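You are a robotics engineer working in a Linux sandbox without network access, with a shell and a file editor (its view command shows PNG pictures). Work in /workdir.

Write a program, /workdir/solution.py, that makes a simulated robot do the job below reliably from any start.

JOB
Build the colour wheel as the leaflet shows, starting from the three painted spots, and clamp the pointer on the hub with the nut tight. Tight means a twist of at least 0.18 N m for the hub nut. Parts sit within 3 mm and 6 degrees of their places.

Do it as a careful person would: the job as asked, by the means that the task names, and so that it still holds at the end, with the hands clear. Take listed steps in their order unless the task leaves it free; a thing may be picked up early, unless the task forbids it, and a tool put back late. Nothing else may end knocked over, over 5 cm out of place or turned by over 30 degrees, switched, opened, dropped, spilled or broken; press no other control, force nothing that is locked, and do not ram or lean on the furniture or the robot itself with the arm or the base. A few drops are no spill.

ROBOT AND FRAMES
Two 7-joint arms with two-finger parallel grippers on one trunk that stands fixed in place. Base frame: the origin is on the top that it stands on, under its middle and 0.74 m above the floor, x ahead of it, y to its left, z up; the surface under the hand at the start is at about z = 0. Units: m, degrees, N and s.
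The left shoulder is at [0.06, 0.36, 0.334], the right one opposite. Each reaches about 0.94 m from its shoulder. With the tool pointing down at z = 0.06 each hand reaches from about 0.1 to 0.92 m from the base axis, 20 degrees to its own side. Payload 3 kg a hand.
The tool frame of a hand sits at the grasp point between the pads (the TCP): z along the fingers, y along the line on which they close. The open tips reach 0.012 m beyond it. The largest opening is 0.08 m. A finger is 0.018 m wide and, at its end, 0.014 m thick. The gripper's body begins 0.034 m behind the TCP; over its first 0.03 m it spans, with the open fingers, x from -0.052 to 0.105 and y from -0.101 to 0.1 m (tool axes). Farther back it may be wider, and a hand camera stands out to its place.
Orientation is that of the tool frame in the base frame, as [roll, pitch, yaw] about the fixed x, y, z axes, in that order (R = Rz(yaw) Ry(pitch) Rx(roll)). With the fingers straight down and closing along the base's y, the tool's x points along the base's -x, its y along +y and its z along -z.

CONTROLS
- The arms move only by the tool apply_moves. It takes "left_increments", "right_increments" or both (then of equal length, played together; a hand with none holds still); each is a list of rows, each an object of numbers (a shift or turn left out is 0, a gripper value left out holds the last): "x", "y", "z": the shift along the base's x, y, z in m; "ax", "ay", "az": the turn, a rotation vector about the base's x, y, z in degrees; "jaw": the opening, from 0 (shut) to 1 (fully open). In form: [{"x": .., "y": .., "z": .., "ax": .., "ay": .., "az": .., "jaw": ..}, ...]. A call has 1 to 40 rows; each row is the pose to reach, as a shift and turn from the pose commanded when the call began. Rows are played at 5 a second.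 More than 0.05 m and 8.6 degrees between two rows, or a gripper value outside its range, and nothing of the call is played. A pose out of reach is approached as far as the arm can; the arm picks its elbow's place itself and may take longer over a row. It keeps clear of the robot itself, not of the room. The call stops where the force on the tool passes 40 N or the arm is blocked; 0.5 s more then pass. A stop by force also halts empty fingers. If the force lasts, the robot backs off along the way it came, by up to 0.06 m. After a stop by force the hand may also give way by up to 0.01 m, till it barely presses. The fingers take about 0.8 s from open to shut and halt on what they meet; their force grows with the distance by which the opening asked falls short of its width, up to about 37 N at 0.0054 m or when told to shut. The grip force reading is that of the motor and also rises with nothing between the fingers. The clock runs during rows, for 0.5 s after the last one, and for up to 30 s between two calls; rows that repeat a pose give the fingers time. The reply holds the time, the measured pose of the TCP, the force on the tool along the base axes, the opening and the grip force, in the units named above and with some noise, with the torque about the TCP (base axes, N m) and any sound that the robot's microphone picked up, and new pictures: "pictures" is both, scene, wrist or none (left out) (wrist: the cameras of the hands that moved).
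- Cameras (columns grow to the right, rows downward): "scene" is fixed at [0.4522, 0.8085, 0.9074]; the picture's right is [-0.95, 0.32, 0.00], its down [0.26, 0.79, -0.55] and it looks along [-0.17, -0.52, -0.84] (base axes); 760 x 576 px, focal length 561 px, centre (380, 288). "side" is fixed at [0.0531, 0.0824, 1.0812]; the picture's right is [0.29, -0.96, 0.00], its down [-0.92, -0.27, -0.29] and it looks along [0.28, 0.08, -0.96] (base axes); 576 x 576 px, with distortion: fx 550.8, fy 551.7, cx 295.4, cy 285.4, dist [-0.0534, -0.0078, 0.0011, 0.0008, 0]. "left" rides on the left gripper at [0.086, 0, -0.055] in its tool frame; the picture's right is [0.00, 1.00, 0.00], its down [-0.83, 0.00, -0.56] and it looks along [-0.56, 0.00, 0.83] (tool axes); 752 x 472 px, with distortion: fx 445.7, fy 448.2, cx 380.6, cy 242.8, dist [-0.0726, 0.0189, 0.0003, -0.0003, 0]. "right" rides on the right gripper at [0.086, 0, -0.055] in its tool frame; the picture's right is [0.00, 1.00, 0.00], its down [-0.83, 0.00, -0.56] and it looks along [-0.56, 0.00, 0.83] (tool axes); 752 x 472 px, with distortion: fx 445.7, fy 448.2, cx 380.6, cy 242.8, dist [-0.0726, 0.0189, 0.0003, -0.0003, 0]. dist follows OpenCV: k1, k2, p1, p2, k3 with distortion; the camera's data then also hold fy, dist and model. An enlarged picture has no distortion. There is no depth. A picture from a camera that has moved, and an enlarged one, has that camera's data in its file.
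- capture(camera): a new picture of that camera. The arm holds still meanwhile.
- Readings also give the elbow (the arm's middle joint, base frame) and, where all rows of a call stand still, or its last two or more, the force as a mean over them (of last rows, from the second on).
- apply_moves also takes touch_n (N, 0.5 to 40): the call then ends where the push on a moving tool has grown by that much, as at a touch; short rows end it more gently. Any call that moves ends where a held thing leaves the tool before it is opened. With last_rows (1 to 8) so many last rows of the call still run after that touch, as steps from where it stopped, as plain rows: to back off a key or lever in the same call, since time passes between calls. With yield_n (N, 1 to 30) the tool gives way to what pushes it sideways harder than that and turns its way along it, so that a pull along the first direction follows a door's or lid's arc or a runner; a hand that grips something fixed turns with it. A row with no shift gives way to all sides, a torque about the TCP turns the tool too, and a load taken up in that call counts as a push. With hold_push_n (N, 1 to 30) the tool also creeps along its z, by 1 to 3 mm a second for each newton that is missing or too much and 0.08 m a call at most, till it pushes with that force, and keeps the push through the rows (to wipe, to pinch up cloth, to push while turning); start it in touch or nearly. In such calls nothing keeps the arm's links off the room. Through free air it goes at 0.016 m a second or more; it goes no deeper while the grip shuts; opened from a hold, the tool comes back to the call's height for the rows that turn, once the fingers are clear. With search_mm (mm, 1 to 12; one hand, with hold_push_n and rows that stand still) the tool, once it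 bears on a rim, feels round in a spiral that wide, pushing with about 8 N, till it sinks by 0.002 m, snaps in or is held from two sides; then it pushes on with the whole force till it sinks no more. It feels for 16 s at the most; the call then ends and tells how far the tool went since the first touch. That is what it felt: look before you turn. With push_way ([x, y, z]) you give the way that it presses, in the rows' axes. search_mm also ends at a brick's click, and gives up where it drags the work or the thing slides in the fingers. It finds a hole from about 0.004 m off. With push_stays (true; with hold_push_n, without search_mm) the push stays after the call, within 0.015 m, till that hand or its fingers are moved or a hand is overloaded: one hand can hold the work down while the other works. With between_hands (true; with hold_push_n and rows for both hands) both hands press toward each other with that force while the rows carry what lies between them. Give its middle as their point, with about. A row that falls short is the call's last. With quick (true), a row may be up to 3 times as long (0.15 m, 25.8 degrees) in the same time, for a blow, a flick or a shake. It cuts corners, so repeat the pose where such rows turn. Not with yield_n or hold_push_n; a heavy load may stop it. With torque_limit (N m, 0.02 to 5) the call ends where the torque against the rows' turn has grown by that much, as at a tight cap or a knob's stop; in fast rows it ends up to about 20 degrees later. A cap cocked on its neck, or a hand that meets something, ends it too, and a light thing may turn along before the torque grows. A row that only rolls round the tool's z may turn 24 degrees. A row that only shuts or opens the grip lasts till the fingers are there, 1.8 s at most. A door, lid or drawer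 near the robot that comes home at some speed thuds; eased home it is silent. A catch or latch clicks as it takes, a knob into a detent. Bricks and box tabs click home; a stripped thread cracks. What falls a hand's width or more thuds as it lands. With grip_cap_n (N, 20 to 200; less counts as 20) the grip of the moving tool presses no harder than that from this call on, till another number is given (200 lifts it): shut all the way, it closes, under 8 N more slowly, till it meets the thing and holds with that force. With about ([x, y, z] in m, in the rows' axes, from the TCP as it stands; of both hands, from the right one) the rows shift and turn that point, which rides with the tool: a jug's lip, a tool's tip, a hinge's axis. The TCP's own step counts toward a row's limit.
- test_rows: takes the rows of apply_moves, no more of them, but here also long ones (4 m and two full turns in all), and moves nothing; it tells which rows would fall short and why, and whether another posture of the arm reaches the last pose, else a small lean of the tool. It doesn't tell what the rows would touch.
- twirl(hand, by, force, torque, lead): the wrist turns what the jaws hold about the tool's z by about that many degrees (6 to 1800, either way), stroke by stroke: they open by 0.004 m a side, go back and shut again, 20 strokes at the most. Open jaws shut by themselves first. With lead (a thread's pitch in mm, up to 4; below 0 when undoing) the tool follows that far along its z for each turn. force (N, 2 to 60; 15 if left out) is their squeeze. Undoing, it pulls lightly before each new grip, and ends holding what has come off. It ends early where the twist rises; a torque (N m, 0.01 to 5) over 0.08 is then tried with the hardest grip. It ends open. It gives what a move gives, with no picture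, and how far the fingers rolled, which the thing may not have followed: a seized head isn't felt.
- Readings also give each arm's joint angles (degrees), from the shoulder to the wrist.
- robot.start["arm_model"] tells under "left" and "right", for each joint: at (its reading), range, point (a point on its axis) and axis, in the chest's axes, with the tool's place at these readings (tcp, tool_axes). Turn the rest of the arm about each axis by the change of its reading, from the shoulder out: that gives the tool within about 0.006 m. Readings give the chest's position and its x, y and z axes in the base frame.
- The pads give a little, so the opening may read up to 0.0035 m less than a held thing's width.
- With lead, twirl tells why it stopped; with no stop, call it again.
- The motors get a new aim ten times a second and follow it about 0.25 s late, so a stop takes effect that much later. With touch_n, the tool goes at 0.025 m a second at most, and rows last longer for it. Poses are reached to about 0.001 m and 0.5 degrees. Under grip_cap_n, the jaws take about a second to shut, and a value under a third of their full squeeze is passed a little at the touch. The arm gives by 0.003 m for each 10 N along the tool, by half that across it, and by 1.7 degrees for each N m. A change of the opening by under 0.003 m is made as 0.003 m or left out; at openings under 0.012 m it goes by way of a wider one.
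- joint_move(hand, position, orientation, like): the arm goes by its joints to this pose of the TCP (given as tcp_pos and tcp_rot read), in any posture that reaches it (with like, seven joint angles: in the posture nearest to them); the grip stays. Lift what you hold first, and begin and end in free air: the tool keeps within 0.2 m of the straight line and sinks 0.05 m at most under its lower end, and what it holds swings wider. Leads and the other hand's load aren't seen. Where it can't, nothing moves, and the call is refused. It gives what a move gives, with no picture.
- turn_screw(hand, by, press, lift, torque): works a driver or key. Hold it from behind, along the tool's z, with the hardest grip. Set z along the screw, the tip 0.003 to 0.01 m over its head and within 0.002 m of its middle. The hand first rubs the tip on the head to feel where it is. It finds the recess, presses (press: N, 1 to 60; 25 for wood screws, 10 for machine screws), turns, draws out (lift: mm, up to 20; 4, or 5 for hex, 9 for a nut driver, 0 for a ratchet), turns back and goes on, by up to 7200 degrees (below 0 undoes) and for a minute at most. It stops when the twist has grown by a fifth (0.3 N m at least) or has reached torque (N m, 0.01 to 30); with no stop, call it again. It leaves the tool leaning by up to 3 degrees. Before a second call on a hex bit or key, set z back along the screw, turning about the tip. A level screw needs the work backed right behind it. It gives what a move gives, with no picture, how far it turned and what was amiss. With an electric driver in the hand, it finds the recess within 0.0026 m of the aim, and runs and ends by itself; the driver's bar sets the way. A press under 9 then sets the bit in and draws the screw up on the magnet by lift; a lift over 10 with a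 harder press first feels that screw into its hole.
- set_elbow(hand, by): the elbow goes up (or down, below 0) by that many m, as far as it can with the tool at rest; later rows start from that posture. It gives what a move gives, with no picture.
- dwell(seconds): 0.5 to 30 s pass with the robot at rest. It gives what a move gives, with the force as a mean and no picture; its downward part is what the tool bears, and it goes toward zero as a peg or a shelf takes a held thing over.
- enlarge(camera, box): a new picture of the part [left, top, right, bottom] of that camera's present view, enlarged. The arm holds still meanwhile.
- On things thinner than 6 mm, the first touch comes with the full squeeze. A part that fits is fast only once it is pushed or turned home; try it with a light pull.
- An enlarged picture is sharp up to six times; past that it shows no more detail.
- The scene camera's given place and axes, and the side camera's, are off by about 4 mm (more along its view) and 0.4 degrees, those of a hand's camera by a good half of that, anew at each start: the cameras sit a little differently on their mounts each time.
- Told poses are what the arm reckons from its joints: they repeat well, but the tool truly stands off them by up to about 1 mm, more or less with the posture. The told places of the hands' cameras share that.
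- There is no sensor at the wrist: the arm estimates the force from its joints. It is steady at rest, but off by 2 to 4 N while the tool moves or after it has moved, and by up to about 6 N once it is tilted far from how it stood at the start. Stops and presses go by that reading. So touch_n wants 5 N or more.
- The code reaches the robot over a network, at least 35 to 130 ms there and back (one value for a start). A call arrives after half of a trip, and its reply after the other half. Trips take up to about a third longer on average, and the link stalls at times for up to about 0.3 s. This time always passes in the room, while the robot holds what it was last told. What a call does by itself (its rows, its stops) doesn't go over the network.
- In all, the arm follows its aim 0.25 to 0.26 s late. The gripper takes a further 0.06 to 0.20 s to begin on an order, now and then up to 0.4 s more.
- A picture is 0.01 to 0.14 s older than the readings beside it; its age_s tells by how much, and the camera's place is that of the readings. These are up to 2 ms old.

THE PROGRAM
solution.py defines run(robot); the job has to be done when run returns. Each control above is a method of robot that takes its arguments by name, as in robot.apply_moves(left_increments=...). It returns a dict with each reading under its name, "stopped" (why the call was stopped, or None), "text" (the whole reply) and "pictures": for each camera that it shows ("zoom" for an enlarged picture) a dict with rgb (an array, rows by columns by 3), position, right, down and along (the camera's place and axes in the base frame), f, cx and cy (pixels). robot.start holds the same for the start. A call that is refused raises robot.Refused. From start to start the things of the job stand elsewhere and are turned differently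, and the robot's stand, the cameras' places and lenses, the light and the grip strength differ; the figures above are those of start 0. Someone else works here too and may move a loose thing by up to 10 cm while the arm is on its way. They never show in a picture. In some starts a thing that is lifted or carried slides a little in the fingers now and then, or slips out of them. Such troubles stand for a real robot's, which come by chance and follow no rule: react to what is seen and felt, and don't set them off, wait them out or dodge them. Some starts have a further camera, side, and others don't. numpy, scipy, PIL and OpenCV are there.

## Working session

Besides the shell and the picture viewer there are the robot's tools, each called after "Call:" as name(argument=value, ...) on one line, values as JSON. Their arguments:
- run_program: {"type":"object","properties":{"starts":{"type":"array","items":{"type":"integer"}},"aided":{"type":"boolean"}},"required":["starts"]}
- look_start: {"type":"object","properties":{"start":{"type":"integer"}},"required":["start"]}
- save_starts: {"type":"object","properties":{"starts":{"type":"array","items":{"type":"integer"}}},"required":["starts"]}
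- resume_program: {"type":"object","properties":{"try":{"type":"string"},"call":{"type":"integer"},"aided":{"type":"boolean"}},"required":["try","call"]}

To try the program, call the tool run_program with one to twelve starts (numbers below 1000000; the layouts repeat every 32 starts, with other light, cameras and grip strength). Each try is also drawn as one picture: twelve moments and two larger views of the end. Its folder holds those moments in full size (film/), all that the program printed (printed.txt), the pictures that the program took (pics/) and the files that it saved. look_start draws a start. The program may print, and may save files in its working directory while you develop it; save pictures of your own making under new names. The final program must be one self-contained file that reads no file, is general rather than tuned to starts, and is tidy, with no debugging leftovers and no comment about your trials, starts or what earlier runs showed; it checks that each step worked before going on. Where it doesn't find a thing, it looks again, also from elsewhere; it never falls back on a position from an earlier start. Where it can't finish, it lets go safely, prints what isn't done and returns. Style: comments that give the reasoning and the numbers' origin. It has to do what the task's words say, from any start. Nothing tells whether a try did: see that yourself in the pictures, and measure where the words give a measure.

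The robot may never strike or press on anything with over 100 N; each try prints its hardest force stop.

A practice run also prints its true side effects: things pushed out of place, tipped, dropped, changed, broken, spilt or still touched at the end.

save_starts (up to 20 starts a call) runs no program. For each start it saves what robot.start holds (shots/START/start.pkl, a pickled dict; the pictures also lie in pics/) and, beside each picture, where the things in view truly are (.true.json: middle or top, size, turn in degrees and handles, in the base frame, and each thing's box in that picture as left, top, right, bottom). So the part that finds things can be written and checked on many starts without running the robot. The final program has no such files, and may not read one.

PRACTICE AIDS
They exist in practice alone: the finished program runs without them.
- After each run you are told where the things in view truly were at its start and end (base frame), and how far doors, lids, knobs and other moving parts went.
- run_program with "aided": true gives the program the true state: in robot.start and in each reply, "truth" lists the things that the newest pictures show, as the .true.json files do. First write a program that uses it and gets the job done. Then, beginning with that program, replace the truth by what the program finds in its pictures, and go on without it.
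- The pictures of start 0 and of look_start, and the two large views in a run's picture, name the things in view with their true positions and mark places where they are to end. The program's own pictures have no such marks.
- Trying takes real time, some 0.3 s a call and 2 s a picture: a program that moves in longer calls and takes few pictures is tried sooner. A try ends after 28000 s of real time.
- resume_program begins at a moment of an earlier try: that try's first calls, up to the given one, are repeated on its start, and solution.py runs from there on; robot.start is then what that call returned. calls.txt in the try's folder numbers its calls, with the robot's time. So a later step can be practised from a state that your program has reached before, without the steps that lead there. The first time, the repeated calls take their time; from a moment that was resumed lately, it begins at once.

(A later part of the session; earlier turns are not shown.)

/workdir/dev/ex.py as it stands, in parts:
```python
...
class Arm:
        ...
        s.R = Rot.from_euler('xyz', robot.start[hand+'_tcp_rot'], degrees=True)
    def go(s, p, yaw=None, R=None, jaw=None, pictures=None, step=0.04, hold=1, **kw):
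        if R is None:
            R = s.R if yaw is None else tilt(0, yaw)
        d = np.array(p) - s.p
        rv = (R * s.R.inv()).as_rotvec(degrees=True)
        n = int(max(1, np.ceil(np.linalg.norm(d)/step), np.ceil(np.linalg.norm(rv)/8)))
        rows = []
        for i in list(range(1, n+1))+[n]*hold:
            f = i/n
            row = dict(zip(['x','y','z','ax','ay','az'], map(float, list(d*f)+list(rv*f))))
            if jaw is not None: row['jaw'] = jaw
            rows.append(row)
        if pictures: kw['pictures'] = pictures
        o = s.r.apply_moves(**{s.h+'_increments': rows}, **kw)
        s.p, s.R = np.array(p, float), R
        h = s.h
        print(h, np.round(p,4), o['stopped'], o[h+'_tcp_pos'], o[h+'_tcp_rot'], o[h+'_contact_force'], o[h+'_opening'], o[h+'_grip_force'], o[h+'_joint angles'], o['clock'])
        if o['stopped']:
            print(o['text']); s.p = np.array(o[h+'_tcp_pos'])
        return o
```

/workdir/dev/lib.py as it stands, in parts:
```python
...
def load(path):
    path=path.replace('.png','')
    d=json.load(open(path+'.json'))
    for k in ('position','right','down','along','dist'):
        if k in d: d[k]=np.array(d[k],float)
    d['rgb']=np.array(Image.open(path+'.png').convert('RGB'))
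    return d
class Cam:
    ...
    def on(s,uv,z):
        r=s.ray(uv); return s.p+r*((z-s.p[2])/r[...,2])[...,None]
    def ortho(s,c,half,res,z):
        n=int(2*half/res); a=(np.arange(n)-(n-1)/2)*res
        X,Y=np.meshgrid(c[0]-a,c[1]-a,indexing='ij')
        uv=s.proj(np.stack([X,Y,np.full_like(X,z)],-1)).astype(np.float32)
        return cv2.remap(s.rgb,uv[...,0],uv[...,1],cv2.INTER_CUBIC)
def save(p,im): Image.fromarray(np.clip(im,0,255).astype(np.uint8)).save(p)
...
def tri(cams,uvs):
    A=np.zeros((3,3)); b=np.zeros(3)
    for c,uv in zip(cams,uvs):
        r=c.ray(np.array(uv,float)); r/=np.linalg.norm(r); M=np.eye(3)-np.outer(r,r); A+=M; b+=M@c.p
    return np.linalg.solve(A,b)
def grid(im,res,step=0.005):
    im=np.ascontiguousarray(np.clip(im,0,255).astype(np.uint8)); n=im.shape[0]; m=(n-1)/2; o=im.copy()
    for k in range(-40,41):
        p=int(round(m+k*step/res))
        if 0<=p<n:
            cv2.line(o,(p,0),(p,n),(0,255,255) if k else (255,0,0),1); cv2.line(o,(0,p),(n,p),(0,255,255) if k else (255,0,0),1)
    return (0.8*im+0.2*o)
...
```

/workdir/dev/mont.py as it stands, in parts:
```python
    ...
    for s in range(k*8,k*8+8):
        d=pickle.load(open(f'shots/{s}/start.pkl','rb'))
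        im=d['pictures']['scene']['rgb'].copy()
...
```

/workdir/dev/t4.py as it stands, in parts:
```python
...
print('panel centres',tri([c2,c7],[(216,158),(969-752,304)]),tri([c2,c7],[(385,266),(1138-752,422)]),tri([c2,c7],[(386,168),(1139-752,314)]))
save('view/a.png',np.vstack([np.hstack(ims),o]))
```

View /workdir/runs/010_start1/film.png

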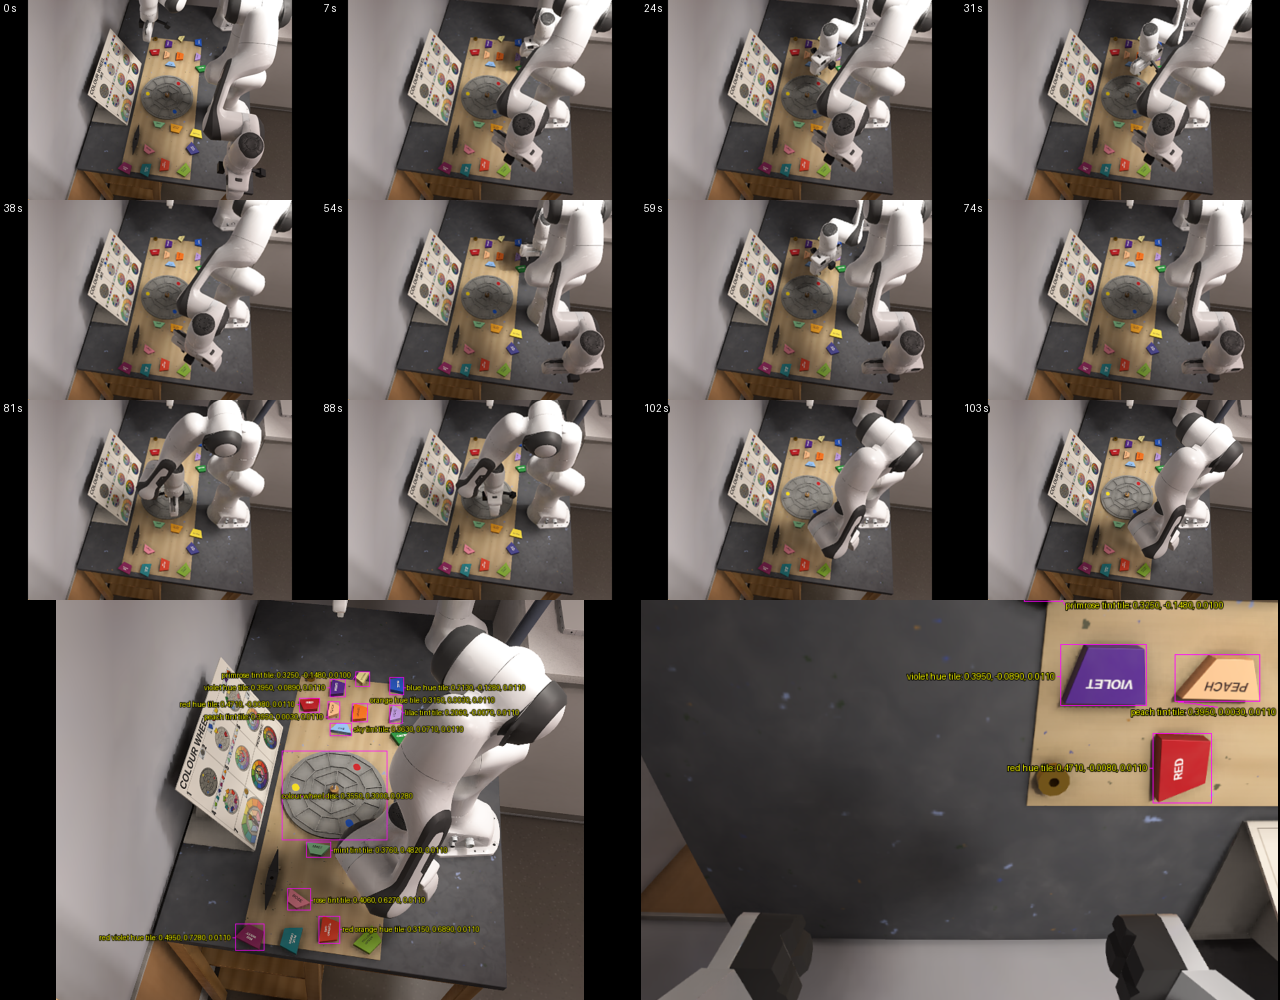

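```bash
cd /workdir; cat > dev/t8.py <<'E'
from lib import *
ims=[]
for s,c in ((0,'side'),(2,'side'),(5,'side'),(8,'side'),(12,'side'),(20,'side'),(23,'side'),(26,'side')):
    C=Cam(load(f'shots/{s}/pics/000_{c}')); o=C.ortho((0.3,0.25),0.7,0.003,0.004).astype(float)
    o=o*110/np.median(o[o.sum(2)>0]); o=grid(o,0.003,0.1).astype(np.uint8).copy(); cv2.putText(o,str(s),(5,25),0,0.9,(255,255,0),2); ims.append(o)
save('view/a.png',np.vstack([np.hstack(ims[:4]),np.hstack(ims[4:])]))
for s in range(32):
    d=pickle.load(open(f'shots/{s}/start.pkl','rb'))['pictures']
    if s<12: print(s,d['side']['position'],d['scene']['position'],d['left']['f'],d['left']['rgb'].shape,d['left'].get('model'))
a=Cam(load('shots/0/pics/000_scene')); b=Cam(load('shots/0/pics/000_side'))
print('leaflet top',tri([a,b],[(97,368),(221,47)]), 'bottom', tri([a,b],[(256,408),(215,215)]))
r=Cam(load('runs/006_start0/pics/002_right')); print('top2',tri([r,b],[(152,255),(221,47)]))
print('shelf',r.on(np.array([[361,104],[245,104]],float),0.0))
E
python3 dev/t8.py
```

```text
0 [0.0531 0.0824 1.0812] [0.4522 0.8085 0.9074] 445.7 (472, 752, 3) radial
1 [-0.1829  0.5188  1.4298] [0.2692 1.1021 1.2502] 445.7 (472, 752, 3) radial
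2 [0.0767 0.0604 1.1112] [0.0708 0.7973 0.8967] 445.7 (472, 752, 3) radial
3 [-0.0469  0.029   1.104 ] [ 0.3258 -0.544   0.8412] 445.7 (472, 752, 3) radial
4 [-0.1339  0.5095  1.4267] [ 0.5248 -0.4256  0.817 ] 445.7 (472, 752, 3) radial
5 [-0.0691  0.4835  1.435 ] [-0.0765  0.9164  0.8164] 445.7 (472, 752, 3) radial
6 [0.1655 0.6843 1.4372] [ 0.0201 -0.1902  0.9609] 445.7 (472, 752, 3) radial
7 [0.0417 0.0318 1.093 ] [0.1335 1.0541 0.7521] 445.7 (472, 752, 3) radial
8 [0.0241 0.0673 1.119 ] [0.1158 1.3059 0.8818] 445.7 (472, 752, 3) radial
9 [-0.0198  0.0095  1.0892] [0.03   0.8774 0.8972] 445.7 (472, 752, 3) radial
10 [ 0.0732 -0.0077  1.1203] [ 0.5314 -0.6225  0.6504] 445.7 (472, 752, 3) radial
11 [0.0314 0.0288 1.1102] [ 0.4657 -0.6165  0.6874] 445.7 (472, 752, 3) radial
leaflet top [0.68961218 0.41222367 0.26643162] bottom [ 0.52062085  0.39524646 -0.05476408]
top2 [0.69216694 0.41488005 0.2599516 ]
shelf [[0.43895195 0.64345664 0.        ]
 [0.64592891 0.64219688 0.        ]]
```

View /workdir/view/a.png

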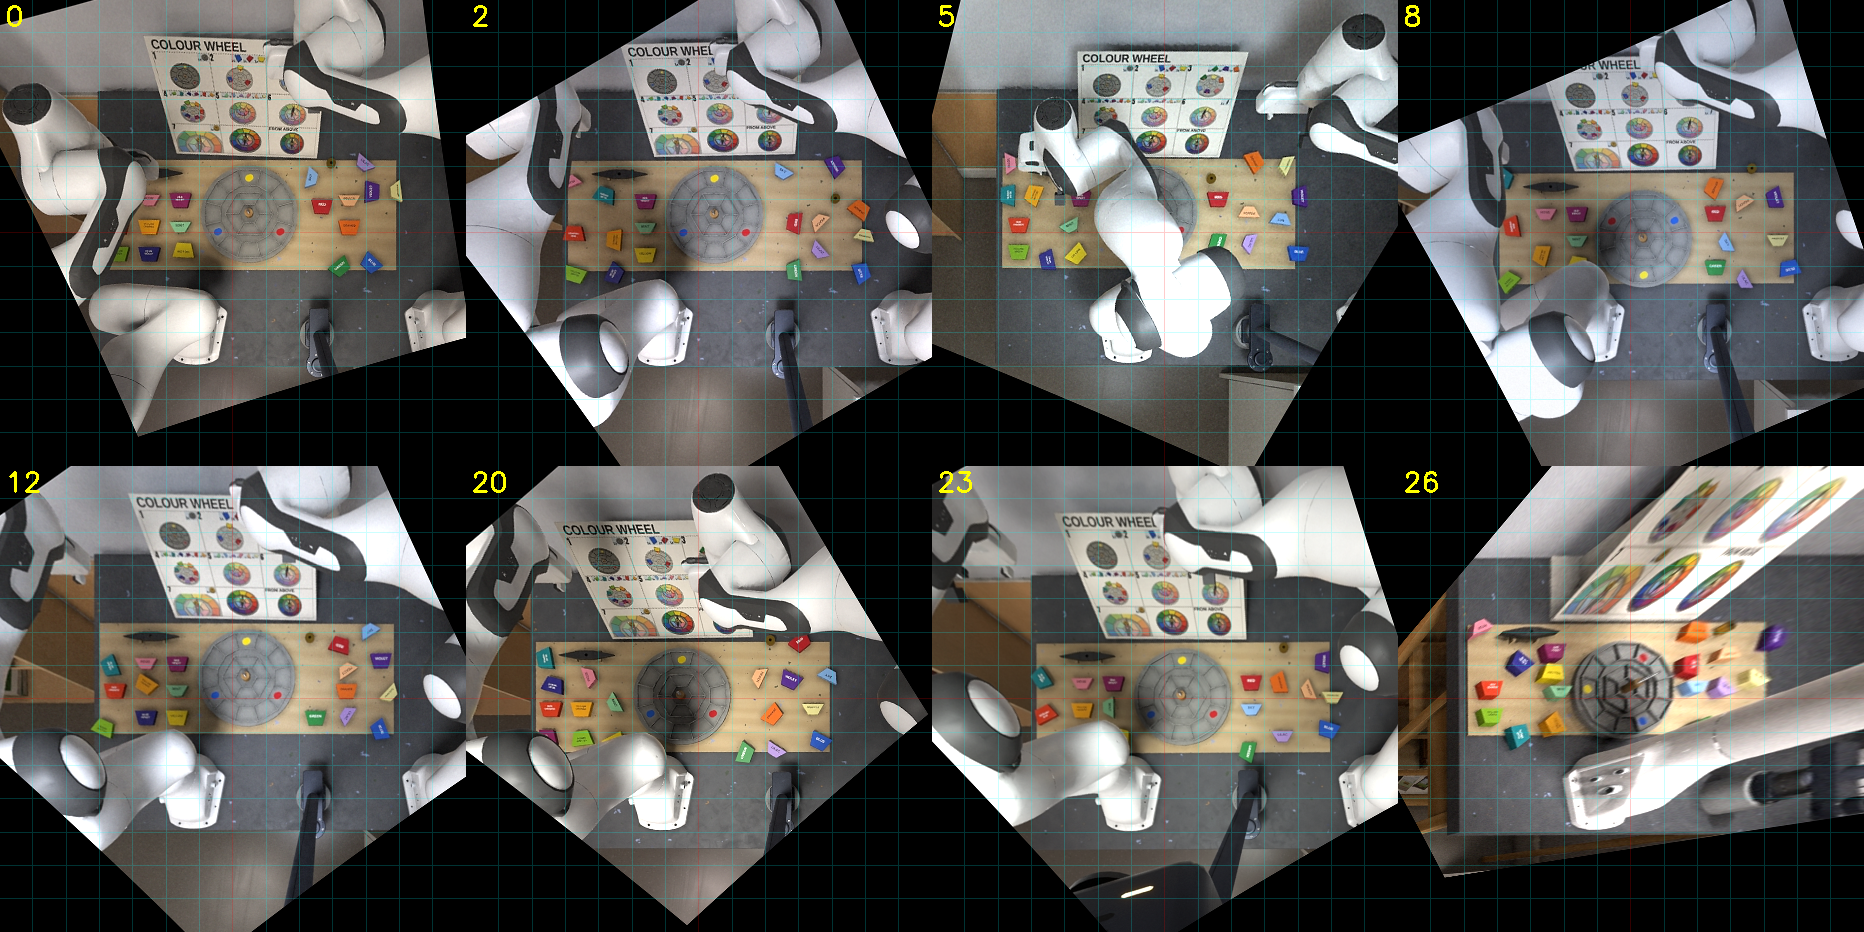

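```bash
cd /workdir && ls -la . dev src runs view | head -120 && cat src/kin.py && cat dev/lib.py
```

```text
.:
total 48
drwxr-xr-x  9 agent agent 4096 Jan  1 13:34 .
drwxr-xr-x 22 root  root  4096 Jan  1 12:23 ..
drwxr-xr-x  2 agent agent 4096 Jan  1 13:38 dev
drwxr-xr-x  2 agent agent 4096 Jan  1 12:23 pics
drwxr-xr-x 10 agent agent 4096 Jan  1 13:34 runs
drwxr-xr-x 34 agent agent 4096 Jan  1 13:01 shots
-rw-r--r--  1 agent agent 9114 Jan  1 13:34 solution.py
drwxr-xr-x  2 agent agent 4096 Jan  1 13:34 src
drwxr-xr-x  3 agent agent 4096 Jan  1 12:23 start0
drwxr-xr-x  2 agent agent 4096 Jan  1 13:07 view

dev:
total 60
drwxr-xr-x 2 agent agent 4096 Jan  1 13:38 .
drwxr-xr-x 9 agent agent 4096 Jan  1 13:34 ..
-rw-r--r-- 1 agent agent  534 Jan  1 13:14 cal005.pkl
-rw-r--r-- 1 agent agent 1486 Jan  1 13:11 ex.py
-rw-r--r-- 1 agent agent 2530 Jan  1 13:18 lib.py
-rw-r--r-- 1 agent agent  990 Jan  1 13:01 mont.py
-rw-r--r-- 1 agent agent  254 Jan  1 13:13 t1.py
-rw-r--r-- 1 agent agent 3050 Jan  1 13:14 t2.py
-rw-r--r-- 1 agent agent 1001 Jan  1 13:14 t3.py
-rw-r--r-- 1 agent agent 1199 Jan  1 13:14 t4.py
-rw-r--r-- 1 agent agent  806 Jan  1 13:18 t5.py
-rw-r--r-- 1 agent agent  641 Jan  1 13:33 t6.py
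-rw-r--r-- 1 agent agent  966 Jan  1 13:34 t7.py
-rw-r--r-- 1 agent agent  985 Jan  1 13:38 t8.py
-rw-r--r-- 1 agent agent  631 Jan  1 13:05 tile.py

runs:
total 40
drwxr-xr-x 10 agent agent 4096 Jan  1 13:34 .
drwxr-xr-x  9 agent agent 4096 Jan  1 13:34 ..
drwxr-xr-x  3 agent agent 4096 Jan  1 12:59 002_start1
drwxr-xr-x  4 agent agent 4096 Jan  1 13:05 004_start0
drwxr-xr-x  4 agent agent 4096 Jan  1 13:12 005_start0
drwxr-xr-x  4 agent agent 4096 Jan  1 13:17 006_start0
drwxr-xr-x  4 agent agent 4096 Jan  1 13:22 007_start0
drwxr-xr-x  4 agent agent 4096 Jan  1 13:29 008_start0
drwxr-xr-x  4 agent agent 4096 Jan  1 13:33 009_start0
drwxr-xr-x  4 agent agent 4096 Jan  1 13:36 010_start1

src:
total 16
drwxr-xr-x 2 agent agent 4096 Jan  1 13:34 .
drwxr-xr-x 9 agent agent 4096 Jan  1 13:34 ..
-rw-r--r-- 1 agent agent 4684 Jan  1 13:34 kin.py

view:
total 12232
drwxr-xr-x 2 agent agent    4096 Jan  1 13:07 .
drwxr-xr-x 9 agent agent    4096 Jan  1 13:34 ..
-rw-r--r-- 1 agent agent 2177605 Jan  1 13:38 a.png
-rw-r--r-- 1 agent agent 1970418 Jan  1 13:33 b.png
-rw-r--r-- 1 agent agent 2060701 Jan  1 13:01 m0.png
-rw-r--r-- 1 agent agent 2137891 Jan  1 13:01 m1.png
-rw-r--r-- 1 agent agent 2009344 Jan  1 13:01 m2.png
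-rw-r--r-- 1 agent agent 2147614 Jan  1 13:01 m3.png
def unit(v):
    return v / np.maximum(np.linalg.norm(v, axis=-1, keepdims=True), 1e-12)


def dot(a, b):
    return np.sum(a * b, axis=-1)


def turn(axis, degrees):
    """Rotation matrices about one unit axis, for one angle or an array of them."""
    a = np.radians(np.asarray(degrees, float))[..., None, None]
    k = np.cross(np.eye(3), axis)
    return np.eye(3) + np.sin(a) * k + (1 - np.cos(a)) * (k @ k)


def angle_about(axis, a, b):
    """The turn about an axis, in degrees, that brings vector a round to vector b."""
    return np.degrees(np.arctan2(dot(axis, np.cross(a, b)),
                                 dot(a, b) - dot(axis, a) * dot(axis, b)))


def wrap(degrees, period=360.0):
    return (degrees + period / 2) % period - period / 2


class Chain:
    """Forward and closed-form inverse kinematics of one arm, from robot.start["arm_model"]."""

    def __init__(self, model, chest, chest_axes):
        axes = np.array(chest_axes, float)
        self.at = np.array(model["at"], float)
        self.low, self.high = np.array(model["range"], float).T
        self.points = chest + np.array(model["point"], float) @ axes
        self.axes = unit(np.array(model["axis"], float) @ axes)
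        self.tcp = chest + np.array(model["tcp"], float) @ axes
        self.tool = Rotation.from_matrix((np.array(model["tool_axes"], float) @ axes).T).as_matrix()
        self.shoulder, self.elbow, self.wrist = self.points[[1, 3, 5]]
        self.upper = np.linalg.norm(self.elbow - self.shoulder)
        self.fore = np.linalg.norm(self.wrist - self.elbow)

    def links(self, q):
        """For postures q (n x 7): turn and shift of each link from where it was at the start."""
        q = np.atleast_2d(q)
        rot, shift = np.eye(3)[None], np.zeros((1, 3))
        rots, shifts = [], []
        for j in range(7):
            own = turn(self.axes[j], q[:, j] - self.at[j])
            shift = shift + np.einsum("nij,nj->ni", rot, self.points[j] - own @ self.points[j])
            rot = rot @ own
            rots.append(rot)
            shifts.append(shift)
        return np.stack(rots, 1), np.stack(shifts, 1)

    def forward(self, q):
        rot, shift = self.links(q)
        return rot[:, 6] @ self.tcp + shift[:, 6], rot[:, 6] @ self.tool

    def inverse(self, position, rot, step=3.0):
        """All postures for a tool pose, sampled over the one free motion of seven joints.

        The pose and a value of joint 7 fix the wrist. Its distance from the shoulder gives
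        joint 4, the direction to the shoulder joints 5 and 6, and what is left joints 1 to 3.
        """
        ax = self.axes
        hand = rot @ self.tool.T
        q7 = np.arange(self.low[6] + 1, self.high[6], step)
        back7 = turn(ax[6], self.at[6] - q7)
        link6 = hand @ back7
        wrist = position + (self.points[6] + back7 @ (self.wrist - self.points[6]) - self.tcp) @ hand.T
        span = np.linalg.norm(self.shoulder - wrist, axis=1)
        cosine = (self.upper ** 2 + self.fore ** 2 - span ** 2) / (2 * self.upper * self.fore)
        keep = np.abs(cosine) < 1
        q7, link6, wrist, cosine = q7[keep], link6[keep], wrist[keep], cosine[keep]
        bend = angle_about(ax[3], self.shoulder - self.elbow, self.wrist - self.elbow)
        d4 = np.sign(bend) * np.degrees(np.arccos(cosine)) - bend
        seen4 = self.elbow + turn(ax[3], -d4) @ (self.shoulder - self.elbow) - self.wrist
        seen6 = np.einsum("nji,nj->ni", link6, self.shoulder - wrist)
        found = []
        for d5, d6, ok in two_turns(ax[4], ax[5], unit(seen6), unit(seen4)):
            link3 = link6 @ turn(ax[5], -d6) @ turn(ax[4], -d5) @ turn(ax[3], -d4)
            for d1, d2, fine in two_turns(ax[0], ax[1], ax[2], link3 @ ax[2]):
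                rest = turn(ax[1], -d2) @ turn(ax[0], -d1) @ link3
                d3 = angle_about(ax[2], ax[3], rest @ ax[3])
                q = self.at + np.stack([d1, d2, d3, d4, d5, d6, q7 - self.at[6]], 1)
                found.append(q[ok & fine])
        q = np.concatenate(found)
        middle = (self.low + self.high) / 2
        q = middle + wrap(q - middle)
        return q[((q > self.low) & (q < self.high)).all(1)]


def two_turns(first, second, start, goal):
    """Both pairs of angles with turn(first) @ turn(second) @ start = goal, for square axes."""
    a, b = dot(goal, first), dot(start, second)
    rest = 1 - a * a - b * b
    for sign in (1, -1):
        between = (a[..., None] * first + np.asarray(b)[..., None] * second
                   + sign * np.sqrt(np.maximum(rest, 0))[..., None] * np.cross(first, second))
        yield angle_about(first, between, goal), angle_about(second, start, between), rest > 0
import json, numpy as np, cv2, glob, pickle
from PIL import Image
from scipy.spatial.transform import Rotation as Rot
def load(path):
    path=path.replace('.png','')
    d=json.load(open(path+'.json'))
    for k in ('position','right','down','along','dist'):
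        if k in d: d[k]=np.array(d[k],float)
    d['rgb']=np.array(Image.open(path+'.png').convert('RGB'))
    return d
class Cam:
    def __init__(s,d):
        s.p=np.array(d['position'],float); R=np.array([d['right'],d['down'],d['along']],float)
        u,_,vt=np.linalg.svd(R); s.R=u@vt
        s.f=np.array([d['f'],d.get('fy',d['f'])]); s.c=np.array([d['cx'],d['cy']]); s.k=np.array(d.get('dist',np.zeros(5)),float); s.rgb=d['rgb']
    def proj(s,P):
        q=(np.asarray(P)-s.p)@s.R.T; z=np.maximum(q[...,2],1e-4); x=q[...,0]/z; y=q[...,1]/z
        k1,k2,p1,p2,k3=s.k; r=x*x+y*y; g=1+r*(k1+r*(k2+r*k3))
        return np.stack([x*g+2*p1*x*y+p2*(r+2*x*x), y*g+p1*(r+2*y*y)+2*p2*x*y],-1)*s.f+s.c
    def ray(s,uv):
        uv=np.asarray(uv,float); K=np.array([[s.f[0],0,s.c[0]],[0,s.f[1],s.c[1]],[0,0,1]])
        n=cv2.undistortPoints(uv.reshape(-1,1,2),K,s.k).reshape(uv.shape)
        return np.concatenate([n,np.ones(n.shape[:-1]+(1,))],-1)@s.R
    def on(s,uv,z):
        r=s.ray(uv); return s.p+r*((z-s.p[2])/r[...,2])[...,None]
    def ortho(s,c,half,res,z):
        n=int(2*half/res); a=(np.arange(n)-(n-1)/2)*res
        X,Y=np.meshgrid(c[0]-a,c[1]-a,indexing='ij')
        uv=s.proj(np.stack([X,Y,np.full_like(X,z)],-1)).astype(np.float32)
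        return cv2.remap(s.rgb,uv[...,0],uv[...,1],cv2.INTER_CUBIC)
def save(p,im): Image.fromarray(np.clip(im,0,255).astype(np.uint8)).save(p)
def adj(c,h):
    import copy; d=copy.copy(c); d.p=c.p+h[:3]@c.R; d.R=Rot.from_rotvec(h[3:]).as_matrix()@c.R; return d
def tri(cams,uvs):
    A=np.zeros((3,3)); b=np.zeros(3)
    for c,uv in zip(cams,uvs):
        r=c.ray(np.array(uv,float)); r/=np.linalg.norm(r); M=np.eye(3)-np.outer(r,r); A+=M; b+=M@c.p
    return np.linalg.solve(A,b)
def grid(im,res,step=0.005):
    im=np.ascontiguousarray(np.clip(im,0,255).astype(np.uint8)); n=im.shape[0]; m=(n-1)/2; o=im.copy()
    for k in range(-40,41):
        p=int(round(m+k*step/res))
        if 0<=p<n:
            cv2.line(o,(p,0),(p,n),(0,255,255) if k else (255,0,0),1); cv2.line(o,(0,p),(n,p),(0,255,255) if k else (255,0,0),1)
    return (0.8*im+0.2*o)
def truth(s):
    T={}
    for f in glob.glob(f'/workdir/shots/{s}/pics/*.true.json'):
        for t in json.load(open(f))['things']: T[t['name']]=t
    return T
```

```bash
cd /workdir && cat dev/t2.py && cat dev/ex.py && cat solution.py
```

```text
from lib import *
from scipy.optimize import least_squares
from scipy import ndimage as ndi
P='runs/005_start0/pics/'
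names=['002_left','005_left','006_left','008_left','009_left','012_left','013_left','015_left','017_left','019_left']
cams=[Cam(load(P+n)) for n in names]
def model(A):
    pts=[];nrm=[];kind=[]
    for n,ai,ao,ki in ((12,A[1],A[0],0),(6,A[3],A[2],3)):
        for k in range(n):
            a=2*np.pi*k/n; u=np.array([np.cos(a),np.sin(a)]); v=np.array([-u[1],u[0]]); t=np.tan(np.pi/n)
            for ap,kk,m in ((ao,ki,5),(ai,ki+1,3)):
                for s in np.linspace(-.65,.65,m): pts.append(ap*u+s*t*ap*v); nrm.append(u); kind.append(kk)
            b=a+np.pi/n; u=np.array([np.cos(b),np.sin(b)]); v=np.array([-u[1],u[0]])
            for s in np.linspace(.2,.8,4): pts.append((ai+(ao-ai)*s)/np.cos(np.pi/n)*u); nrm.append(v); kind.append(ki+2)
    return np.array(pts),np.array(nrm),np.array(kind)
def place(x,pts,nrm):
    c,s=np.cos(x[2]),np.sin(x[2]); R=np.array([[c,-s],[s,c]])
    return np.c_[pts@R.T+x[:2],np.full(len(pts),x[3])],np.c_[nrm@R.T,np.zeros(len(pts))]
def adj(c,h):
    import copy; d=copy.copy(c); d.p=c.p+h[:3]@c.R; d.R=Rot.from_rotvec(h[3:]).as_matrix()@c.R; return d
x=np.r_[0.355,0.2,0,0.014,0.1315,0.085,0.063,0.0274,np.zeros(6)]
per=np.zeros((len(cams),3))
for it,rng in enumerate((0.004,0.002,0.0012,0.0012)):
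    obs=[]
    pts,nrm,kind=model(x[4:8]); W,N=place(x,pts,nrm)
    for ci,c0 in enumerate(cams):
        c=adj(c0,x[8:]); c.p=c.p+per[ci]; g=np.log(c.rgb.mean(2)+5).astype(np.float32)
        s=np.arange(-60,61)*1e-4; T=np.cross(N,[0,0,1]); 
        Q=W[:,None,None]+s[None,:,None,None]*N[:,None,None]+np.linspace(-.003,.003,7)[None,None,:,None]*T[:,None,None]
        uv=c.proj(Q); ok=(uv[...,0]>1).all((1,2))&(uv[...,0]<750).all((1,2))&(uv[...,1]>1).all((1,2))&(uv[...,1]<470).all((1,2))
        ok&=~((uv[:,60,3,1]>360)&((uv[:,60,3,0]<230)|(uv[:,60,3,0]>530)))
        pr=ndi.map_coordinates(g,[uv[...,1],uv[...,0]],order=1).mean(2)
        d=ndi.gaussian_filter1d(pr,2.5,axis=1,order=1)
        w=15
        up=np.roll(d,w,1); dn=-np.roll(d,-w,1)
        r=np.sqrt(np.maximum(up,0))+np.sqrt(np.maximum(dn,0)); r[:,np.abs(s)>rng]=0
        j=r.argmax(1); i=np.arange(len(W)); ok&=(up[i,j]>0.002)&(dn[i,j]>0.002)
        obs.append((np.where(ok)[0],c.proj(W+s[j][:,None]*N)[ok]))
    def res(y,split=False):
        x=y[:14]; per=y[14:].reshape(-1,3)
        pts,nrm,kind=model(x[4:8]); W,N=place(x,pts,nrm); out=[]
        for ci,(c0,(i,uv)) in enumerate(zip(cams,obs)):
            c=adj(c0,x[8:]); c.p=c.p+per[ci]; out.append(((c.on(uv,x[3])-W[i])*N[i]).sum(1)/0.0002)
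        if split: return out
        return np.r_[np.concatenate(out),x[8:11]/0.003,x[11:]/0.005,per.ravel()/0.0002]
    y=least_squares(res,np.r_[x,per.ravel()],loss='soft_l1',x_scale=1e-3).x; x=y[:14]; per=y[14:].reshape(-1,3)
    print(np.round(x*1000,2)); print([(len(o),round(np.median(abs(o))*.2*1.48,2)) for o in res(y,True)])
print(np.round(per*1000,2))
pickle.dump((x,per),open('dev/cal005.pkl','wb'))
import numpy as np, pickle
from scipy.spatial.transform import Rotation as Rot

def tilt(t, yaw=0):
    return Rot.from_euler('z', yaw, degrees=True)*Rot.from_euler('y', t, degrees=True)*Rot.from_euler('xyz', [180, 0, 180], degrees=True)
class Arm:
    def __init__(s, robot, hand):
        s.r, s.h = robot, hand
        s.p = np.array(robot.start[hand+'_tcp_pos'], float)
        s.R = Rot.from_euler('xyz', robot.start[hand+'_tcp_rot'], degrees=True)
    def go(s, p, yaw=None, R=None, jaw=None, pictures=None, step=0.04, hold=1, **kw):
        if R is None:
            R = s.R if yaw is None else tilt(0, yaw)
        d = np.array(p) - s.p
        rv = (R * s.R.inv()).as_rotvec(degrees=True)
        n = int(max(1, np.ceil(np.linalg.norm(d)/step), np.ceil(np.linalg.norm(rv)/8)))
        rows = []
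        for i in list(range(1, n+1))+[n]*hold:
            f = i/n
            row = dict(zip(['x','y','z','ax','ay','az'], map(float, list(d*f)+list(rv*f))))
            if jaw is not None: row['jaw'] = jaw
            rows.append(row)
        if pictures: kw['pictures'] = pictures
        o = s.r.apply_moves(**{s.h+'_increments': rows}, **kw)
        s.p, s.R = np.array(p, float), R
        h = s.h
        print(h, np.round(p,4), o['stopped'], o[h+'_tcp_pos'], o[h+'_tcp_rot'], o[h+'_contact_force'], o[h+'_opening'], o[h+'_grip_force'], o[h+'_joint angles'], o['clock'])
        if o['stopped']:
            print(o['text']); s.p = np.array(o[h+'_tcp_pos'])
        return o
import numpy as np, pickle
from scipy.spatial.transform import Rotation as Rot

def tilt(t, yaw=0):
    return Rot.from_euler('z', yaw, degrees=True)*Rot.from_euler('y', t, degrees=True)*Rot.from_euler('xyz', [180, 0, 180], degrees=True)
class Arm:
    def __init__(s, robot, hand):
        s.r, s.h = robot, hand
        s.p = np.array(robot.start[hand+'_tcp_pos'], float)
        s.R = Rot.from_euler('xyz', robot.start[hand+'_tcp_rot'], degrees=True)
    def go(s, p, yaw=None, R=None, jaw=None, pictures=None, step=0.04, hold=1, **kw):
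        if R is None:
            R = s.R if yaw is None else tilt(0, yaw)
        d = np.array(p) - s.p
        rv = (R * s.R.inv()).as_rotvec(degrees=True)
        n = int(max(1, np.ceil(np.linalg.norm(d)/step), np.ceil(np.linalg.norm(rv)/8)))
        rows = []
        for i in list(range(1, n+1))+[n]*hold:
            f = i/n
            row = dict(zip(['x','y','z','ax','ay','az'], map(float, list(d*f)+list(rv*f))))
            if jaw is not None: row['jaw'] = jaw
            rows.append(row)
        if pictures: kw['pictures'] = pictures
        o = s.r.apply_moves(**{s.h+'_increments': rows}, **kw)
        s.p, s.R = np.array(p, float), R
        h = s.h
        print(h, np.round(p,4), o['stopped'], o[h+'_tcp_pos'], o[h+'_tcp_rot'], o[h+'_contact_force'], o[h+'_opening'], o[h+'_grip_force'], o[h+'_joint angles'], o['clock'])
        if o['stopped']:
            print(o['text']); s.p = np.array(o[h+'_tcp_pos'])
        return o
from scipy.spatial.transform import Rotation
def unit(v):
    return v / np.maximum(np.linalg.norm(v, axis=-1, keepdims=True), 1e-12)


def dot(a, b):
    return np.sum(a * b, axis=-1)


def turn(axis, degrees):
    """Rotation matrices about one unit axis, for one angle or an array of them."""
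    a = np.radians(np.asarray(degrees, float))[..., None, None]
    k = np.cross(np.eye(3), axis)
    return np.eye(3) + np.sin(a) * k + (1 - np.cos(a)) * (k @ k)


def angle_about(axis, a, b):
    """The turn about an axis, in degrees, that brings vector a round to vector b."""
    return np.degrees(np.arctan2(dot(axis, np.cross(a, b)),
                                 dot(a, b) - dot(axis, a) * dot(axis, b)))


def wrap(degrees, period=360.0):
    return (degrees + period / 2) % period - period / 2


class Chain:
    """Forward and closed-form inverse kinematics of one arm, from robot.start["arm_model"]."""

    def __init__(self, model, chest, chest_axes):
        axes = np.array(chest_axes, float)
        self.at = np.array(model["at"], float)
        self.low, self.high = np.array(model["range"], float).T
        self.points = chest + np.array(model["point"], float) @ axes
        self.axes = unit(np.array(model["axis"], float) @ axes)
        self.tcp = chest + np.array(model["tcp"], float) @ axes
        self.tool = Rotation.from_matrix((np.array(model["tool_axes"], float) @ axes).T).as_matrix()
        self.shoulder, self.elbow, self.wrist = self.points[[1, 3, 5]]
        self.upper = np.linalg.norm(self.elbow - self.shoulder)
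        self.fore = np.linalg.norm(self.wrist - self.elbow)

    def links(self, q):
        """For postures q (n x 7): turn and shift of each link from where it was at the start."""
        q = np.atleast_2d(q)
        rot, shift = np.eye(3)[None], np.zeros((1, 3))
        rots, shifts = [], []
        for j in range(7):
            own = turn(self.axes[j], q[:, j] - self.at[j])
            shift = shift + np.einsum("nij,nj->ni", rot, self.points[j] - own @ self.points[j])
            rot = rot @ own
            rots.append(rot)
            shifts.append(shift)
        return np.stack(rots, 1), np.stack(shifts, 1)

    def forward(self, q):
        rot, shift = self.links(q)
        return rot[:, 6] @ self.tcp + shift[:, 6], rot[:, 6] @ self.tool

    def inverse(self, position, rot, step=3.0):
        """All postures for a tool pose, sampled over the one free motion of seven joints.

        The pose and a value of joint 7 fix the wrist. Its distance from the shoulder gives
        joint 4, the direction to the shoulder joints 5 and 6, and what is left joints 1 to 3.
        """
        ax = self.axes
        hand = rot @ self.tool.T
        q7 = np.arange(self.low[6] + 1, self.high[6], step)
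        back7 = turn(ax[6], self.at[6] - q7)
        link6 = hand @ back7
        wrist = position + (self.points[6] + back7 @ (self.wrist - self.points[6]) - self.tcp) @ hand.T
        span = np.linalg.norm(self.shoulder - wrist, axis=1)
        cosine = (self.upper ** 2 + self.fore ** 2 - span ** 2) / (2 * self.upper * self.fore)
        keep = np.abs(cosine) < 1
        q7, link6, wrist, cosine = q7[keep], link6[keep], wrist[keep], cosine[keep]
        bend = angle_about(ax[3], self.shoulder - self.elbow, self.wrist - self.elbow)
        d4 = np.sign(bend) * np.degrees(np.arccos(cosine)) - bend
        seen4 = self.elbow + turn(ax[3], -d4) @ (self.shoulder - self.elbow) - self.wrist
        seen6 = np.einsum("nji,nj->ni", link6, self.shoulder - wrist)
        found = []
        for d5, d6, ok in two_turns(ax[4], ax[5], unit(seen6), unit(seen4)):
            link3 = link6 @ turn(ax[5], -d6) @ turn(ax[4], -d5) @ turn(ax[3], -d4)
            for d1, d2, fine in two_turns(ax[0], ax[1], ax[2], link3 @ ax[2]):
                rest = turn(ax[1], -d2) @ turn(ax[0], -d1) @ link3
                d3 = angle_about(ax[2], ax[3], rest @ ax[3])
                q = self.at + np.stack([d1, d2, d3, d4, d5, d6, q7 - self.at[6]], 1)
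                found.append(q[ok & fine])
        q = np.concatenate(found)
        middle = (self.low + self.high) / 2
        q = middle + wrap(q - middle)
        return q[((q > self.low) & (q < self.high)).all(1)]


def two_turns(first, second, start, goal):
    """Both pairs of angles with turn(first) @ turn(second) @ start = goal, for square axes."""
    a, b = dot(goal, first), dot(start, second)
    rest = 1 - a * a - b * b
    for sign in (1, -1):
        between = (a[..., None] * first + np.asarray(b)[..., None] * second
                   + sign * np.sqrt(np.maximum(rest, 0))[..., None] * np.cross(first, second))
        yield angle_about(first, between, goal), angle_about(second, start, between), rest > 0
import re,time
def row(A,p,R):
    d=np.array(p)-A.p; rv=(R*A.R.inv()).as_rotvec(degrees=True)
    return dict(zip(['x','y','z','ax','ay','az'], map(float, list(d)+list(rv))))
def short(t):
    if 'every' in t: return 'ok',0
    m=re.search(r'row ([\d, ]+) \(row \d: (.*?); short by ([\d.]+) m and ([\d.]+)',t)
    return m.group(1).replace(', ','')+m.group(2).split()[-1][:4],float(m.group(3))
def jm(A,C,q):
    P,R=C.forward(q); t=time.time()
    try:
        o=A.r.joint_move(hand=A.h,position=[float(v) for v in P[0]],orientation=[float(v) for v in Rot.from_matrix(R[0]).as_euler('xyz',degrees=True)],like=[float(v) for v in q])
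    except A.r.Refused as e:
        print('refused',np.round(q),e); return
    A.p=P[0]; A.R=Rot.from_matrix(R[0]); h=A.h
    print('JM',np.round(q,1).tolist(),o[h+'_joint angles'],np.round(1000*(o[h+'_tcp_pos']-P[0]),1),o['stopped'],o['clock'],round(time.time()-t,1),o['text'].split('\n')[-1][:80])
    return o
def pick(C,p,R,like):
    Q=C.inverse(np.array(p),R.as_matrix(),1); return Q[((Q-like)**2)[:,:6].sum(1).argmin()]
def probe(A,base,a,z,rel,lean,d0=0.28):
    u=np.array([np.cos(np.radians(a)),np.sin(np.radians(a)),0]); b=np.array([*base,z])
    R=Rot.from_rotvec(np.cross([0,0,1],u)*lean,degrees=True)*tilt(0,a+rel)
    o=A.r.test_rows(**{A.h+'_increments':[row(A,b+d0*u,R),row(A,b+0.08*u,R)]})
    w,s=short(o['text']); return f'{w}:{0.08+s:.3f}'
def run(robot):
    L, R = Arm(robot, 'left'), Arm(robot, 'right')
    C={h:Chain(robot.start['arm_model'][h],np.array(robot.start['chest position']),robot.start['chest axes']) for h in ('left','right')}
    jm(R,C['right'],pick(C['right'],[0.4,-0.2,0.25],tilt(0,0),[20,0,0,140,0,40,0]))
    jm(L,C['left'],pick(C['left'],[0.2,0.72,0.25],tilt(0,60),[-60,0,0,140,0,40,0]))
    for park in range(2):
      for a in (-80,-40,0):
        for rel,like7 in ((180,-120),(90,0),(0,30)):
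            u=np.array([np.cos(np.radians(a)),np.sin(np.radians(a)),0])
            jm(R,C['right'],pick(C['right'],np.array([0.06,0.36,0.12])+0.28*u,tilt(0,a+rel),[70,40,0,100,0,40,0]))
            print('P',a,rel,[probe(R,(0.06,0.36),a,z,rel,0) for z in (0.0,0.022,0.05,0.08,0.12,0.16)],[probe(R,(0.06,0.36),a,0.022,rel,l) for l in (10,20,30)])
      jm(R,C['right'],pick(C['right'],[0.4,-0.2,0.25],tilt(0,0),[20,0,0,140,0,40,0]))
      if park==0: jm(L,C['left'],pick(C['left'],[0.0,0.75,0.25],tilt(0,100),[-100,0,0,140,0,40,0]))
    jm(L,C['left'],pick(C['left'],[0.3,0.6,0.2],tilt(0,40),[-40,0,0,140,0,40,0]))
    for a in (10,60):
        for rel in (180,90,0):
            u=np.array([np.cos(np.radians(a)),np.sin(np.radians(a)),0])
            jm(L,C['left'],pick(C['left'],np.array([0.06,0.36,0.12])+0.26*u,tilt(0,a+rel),[-a,20,0,150,150,0,0]))
            print('Q',a,rel,[probe(L,(0.06,0.36),a,z,rel,0,0.26) for z in (0.0,0.022,0.05,0.08,0.12,0.16)],[probe(L,(0.06,0.36),a,0.022,rel,l,0.26) for l in (10,20,30)])
```

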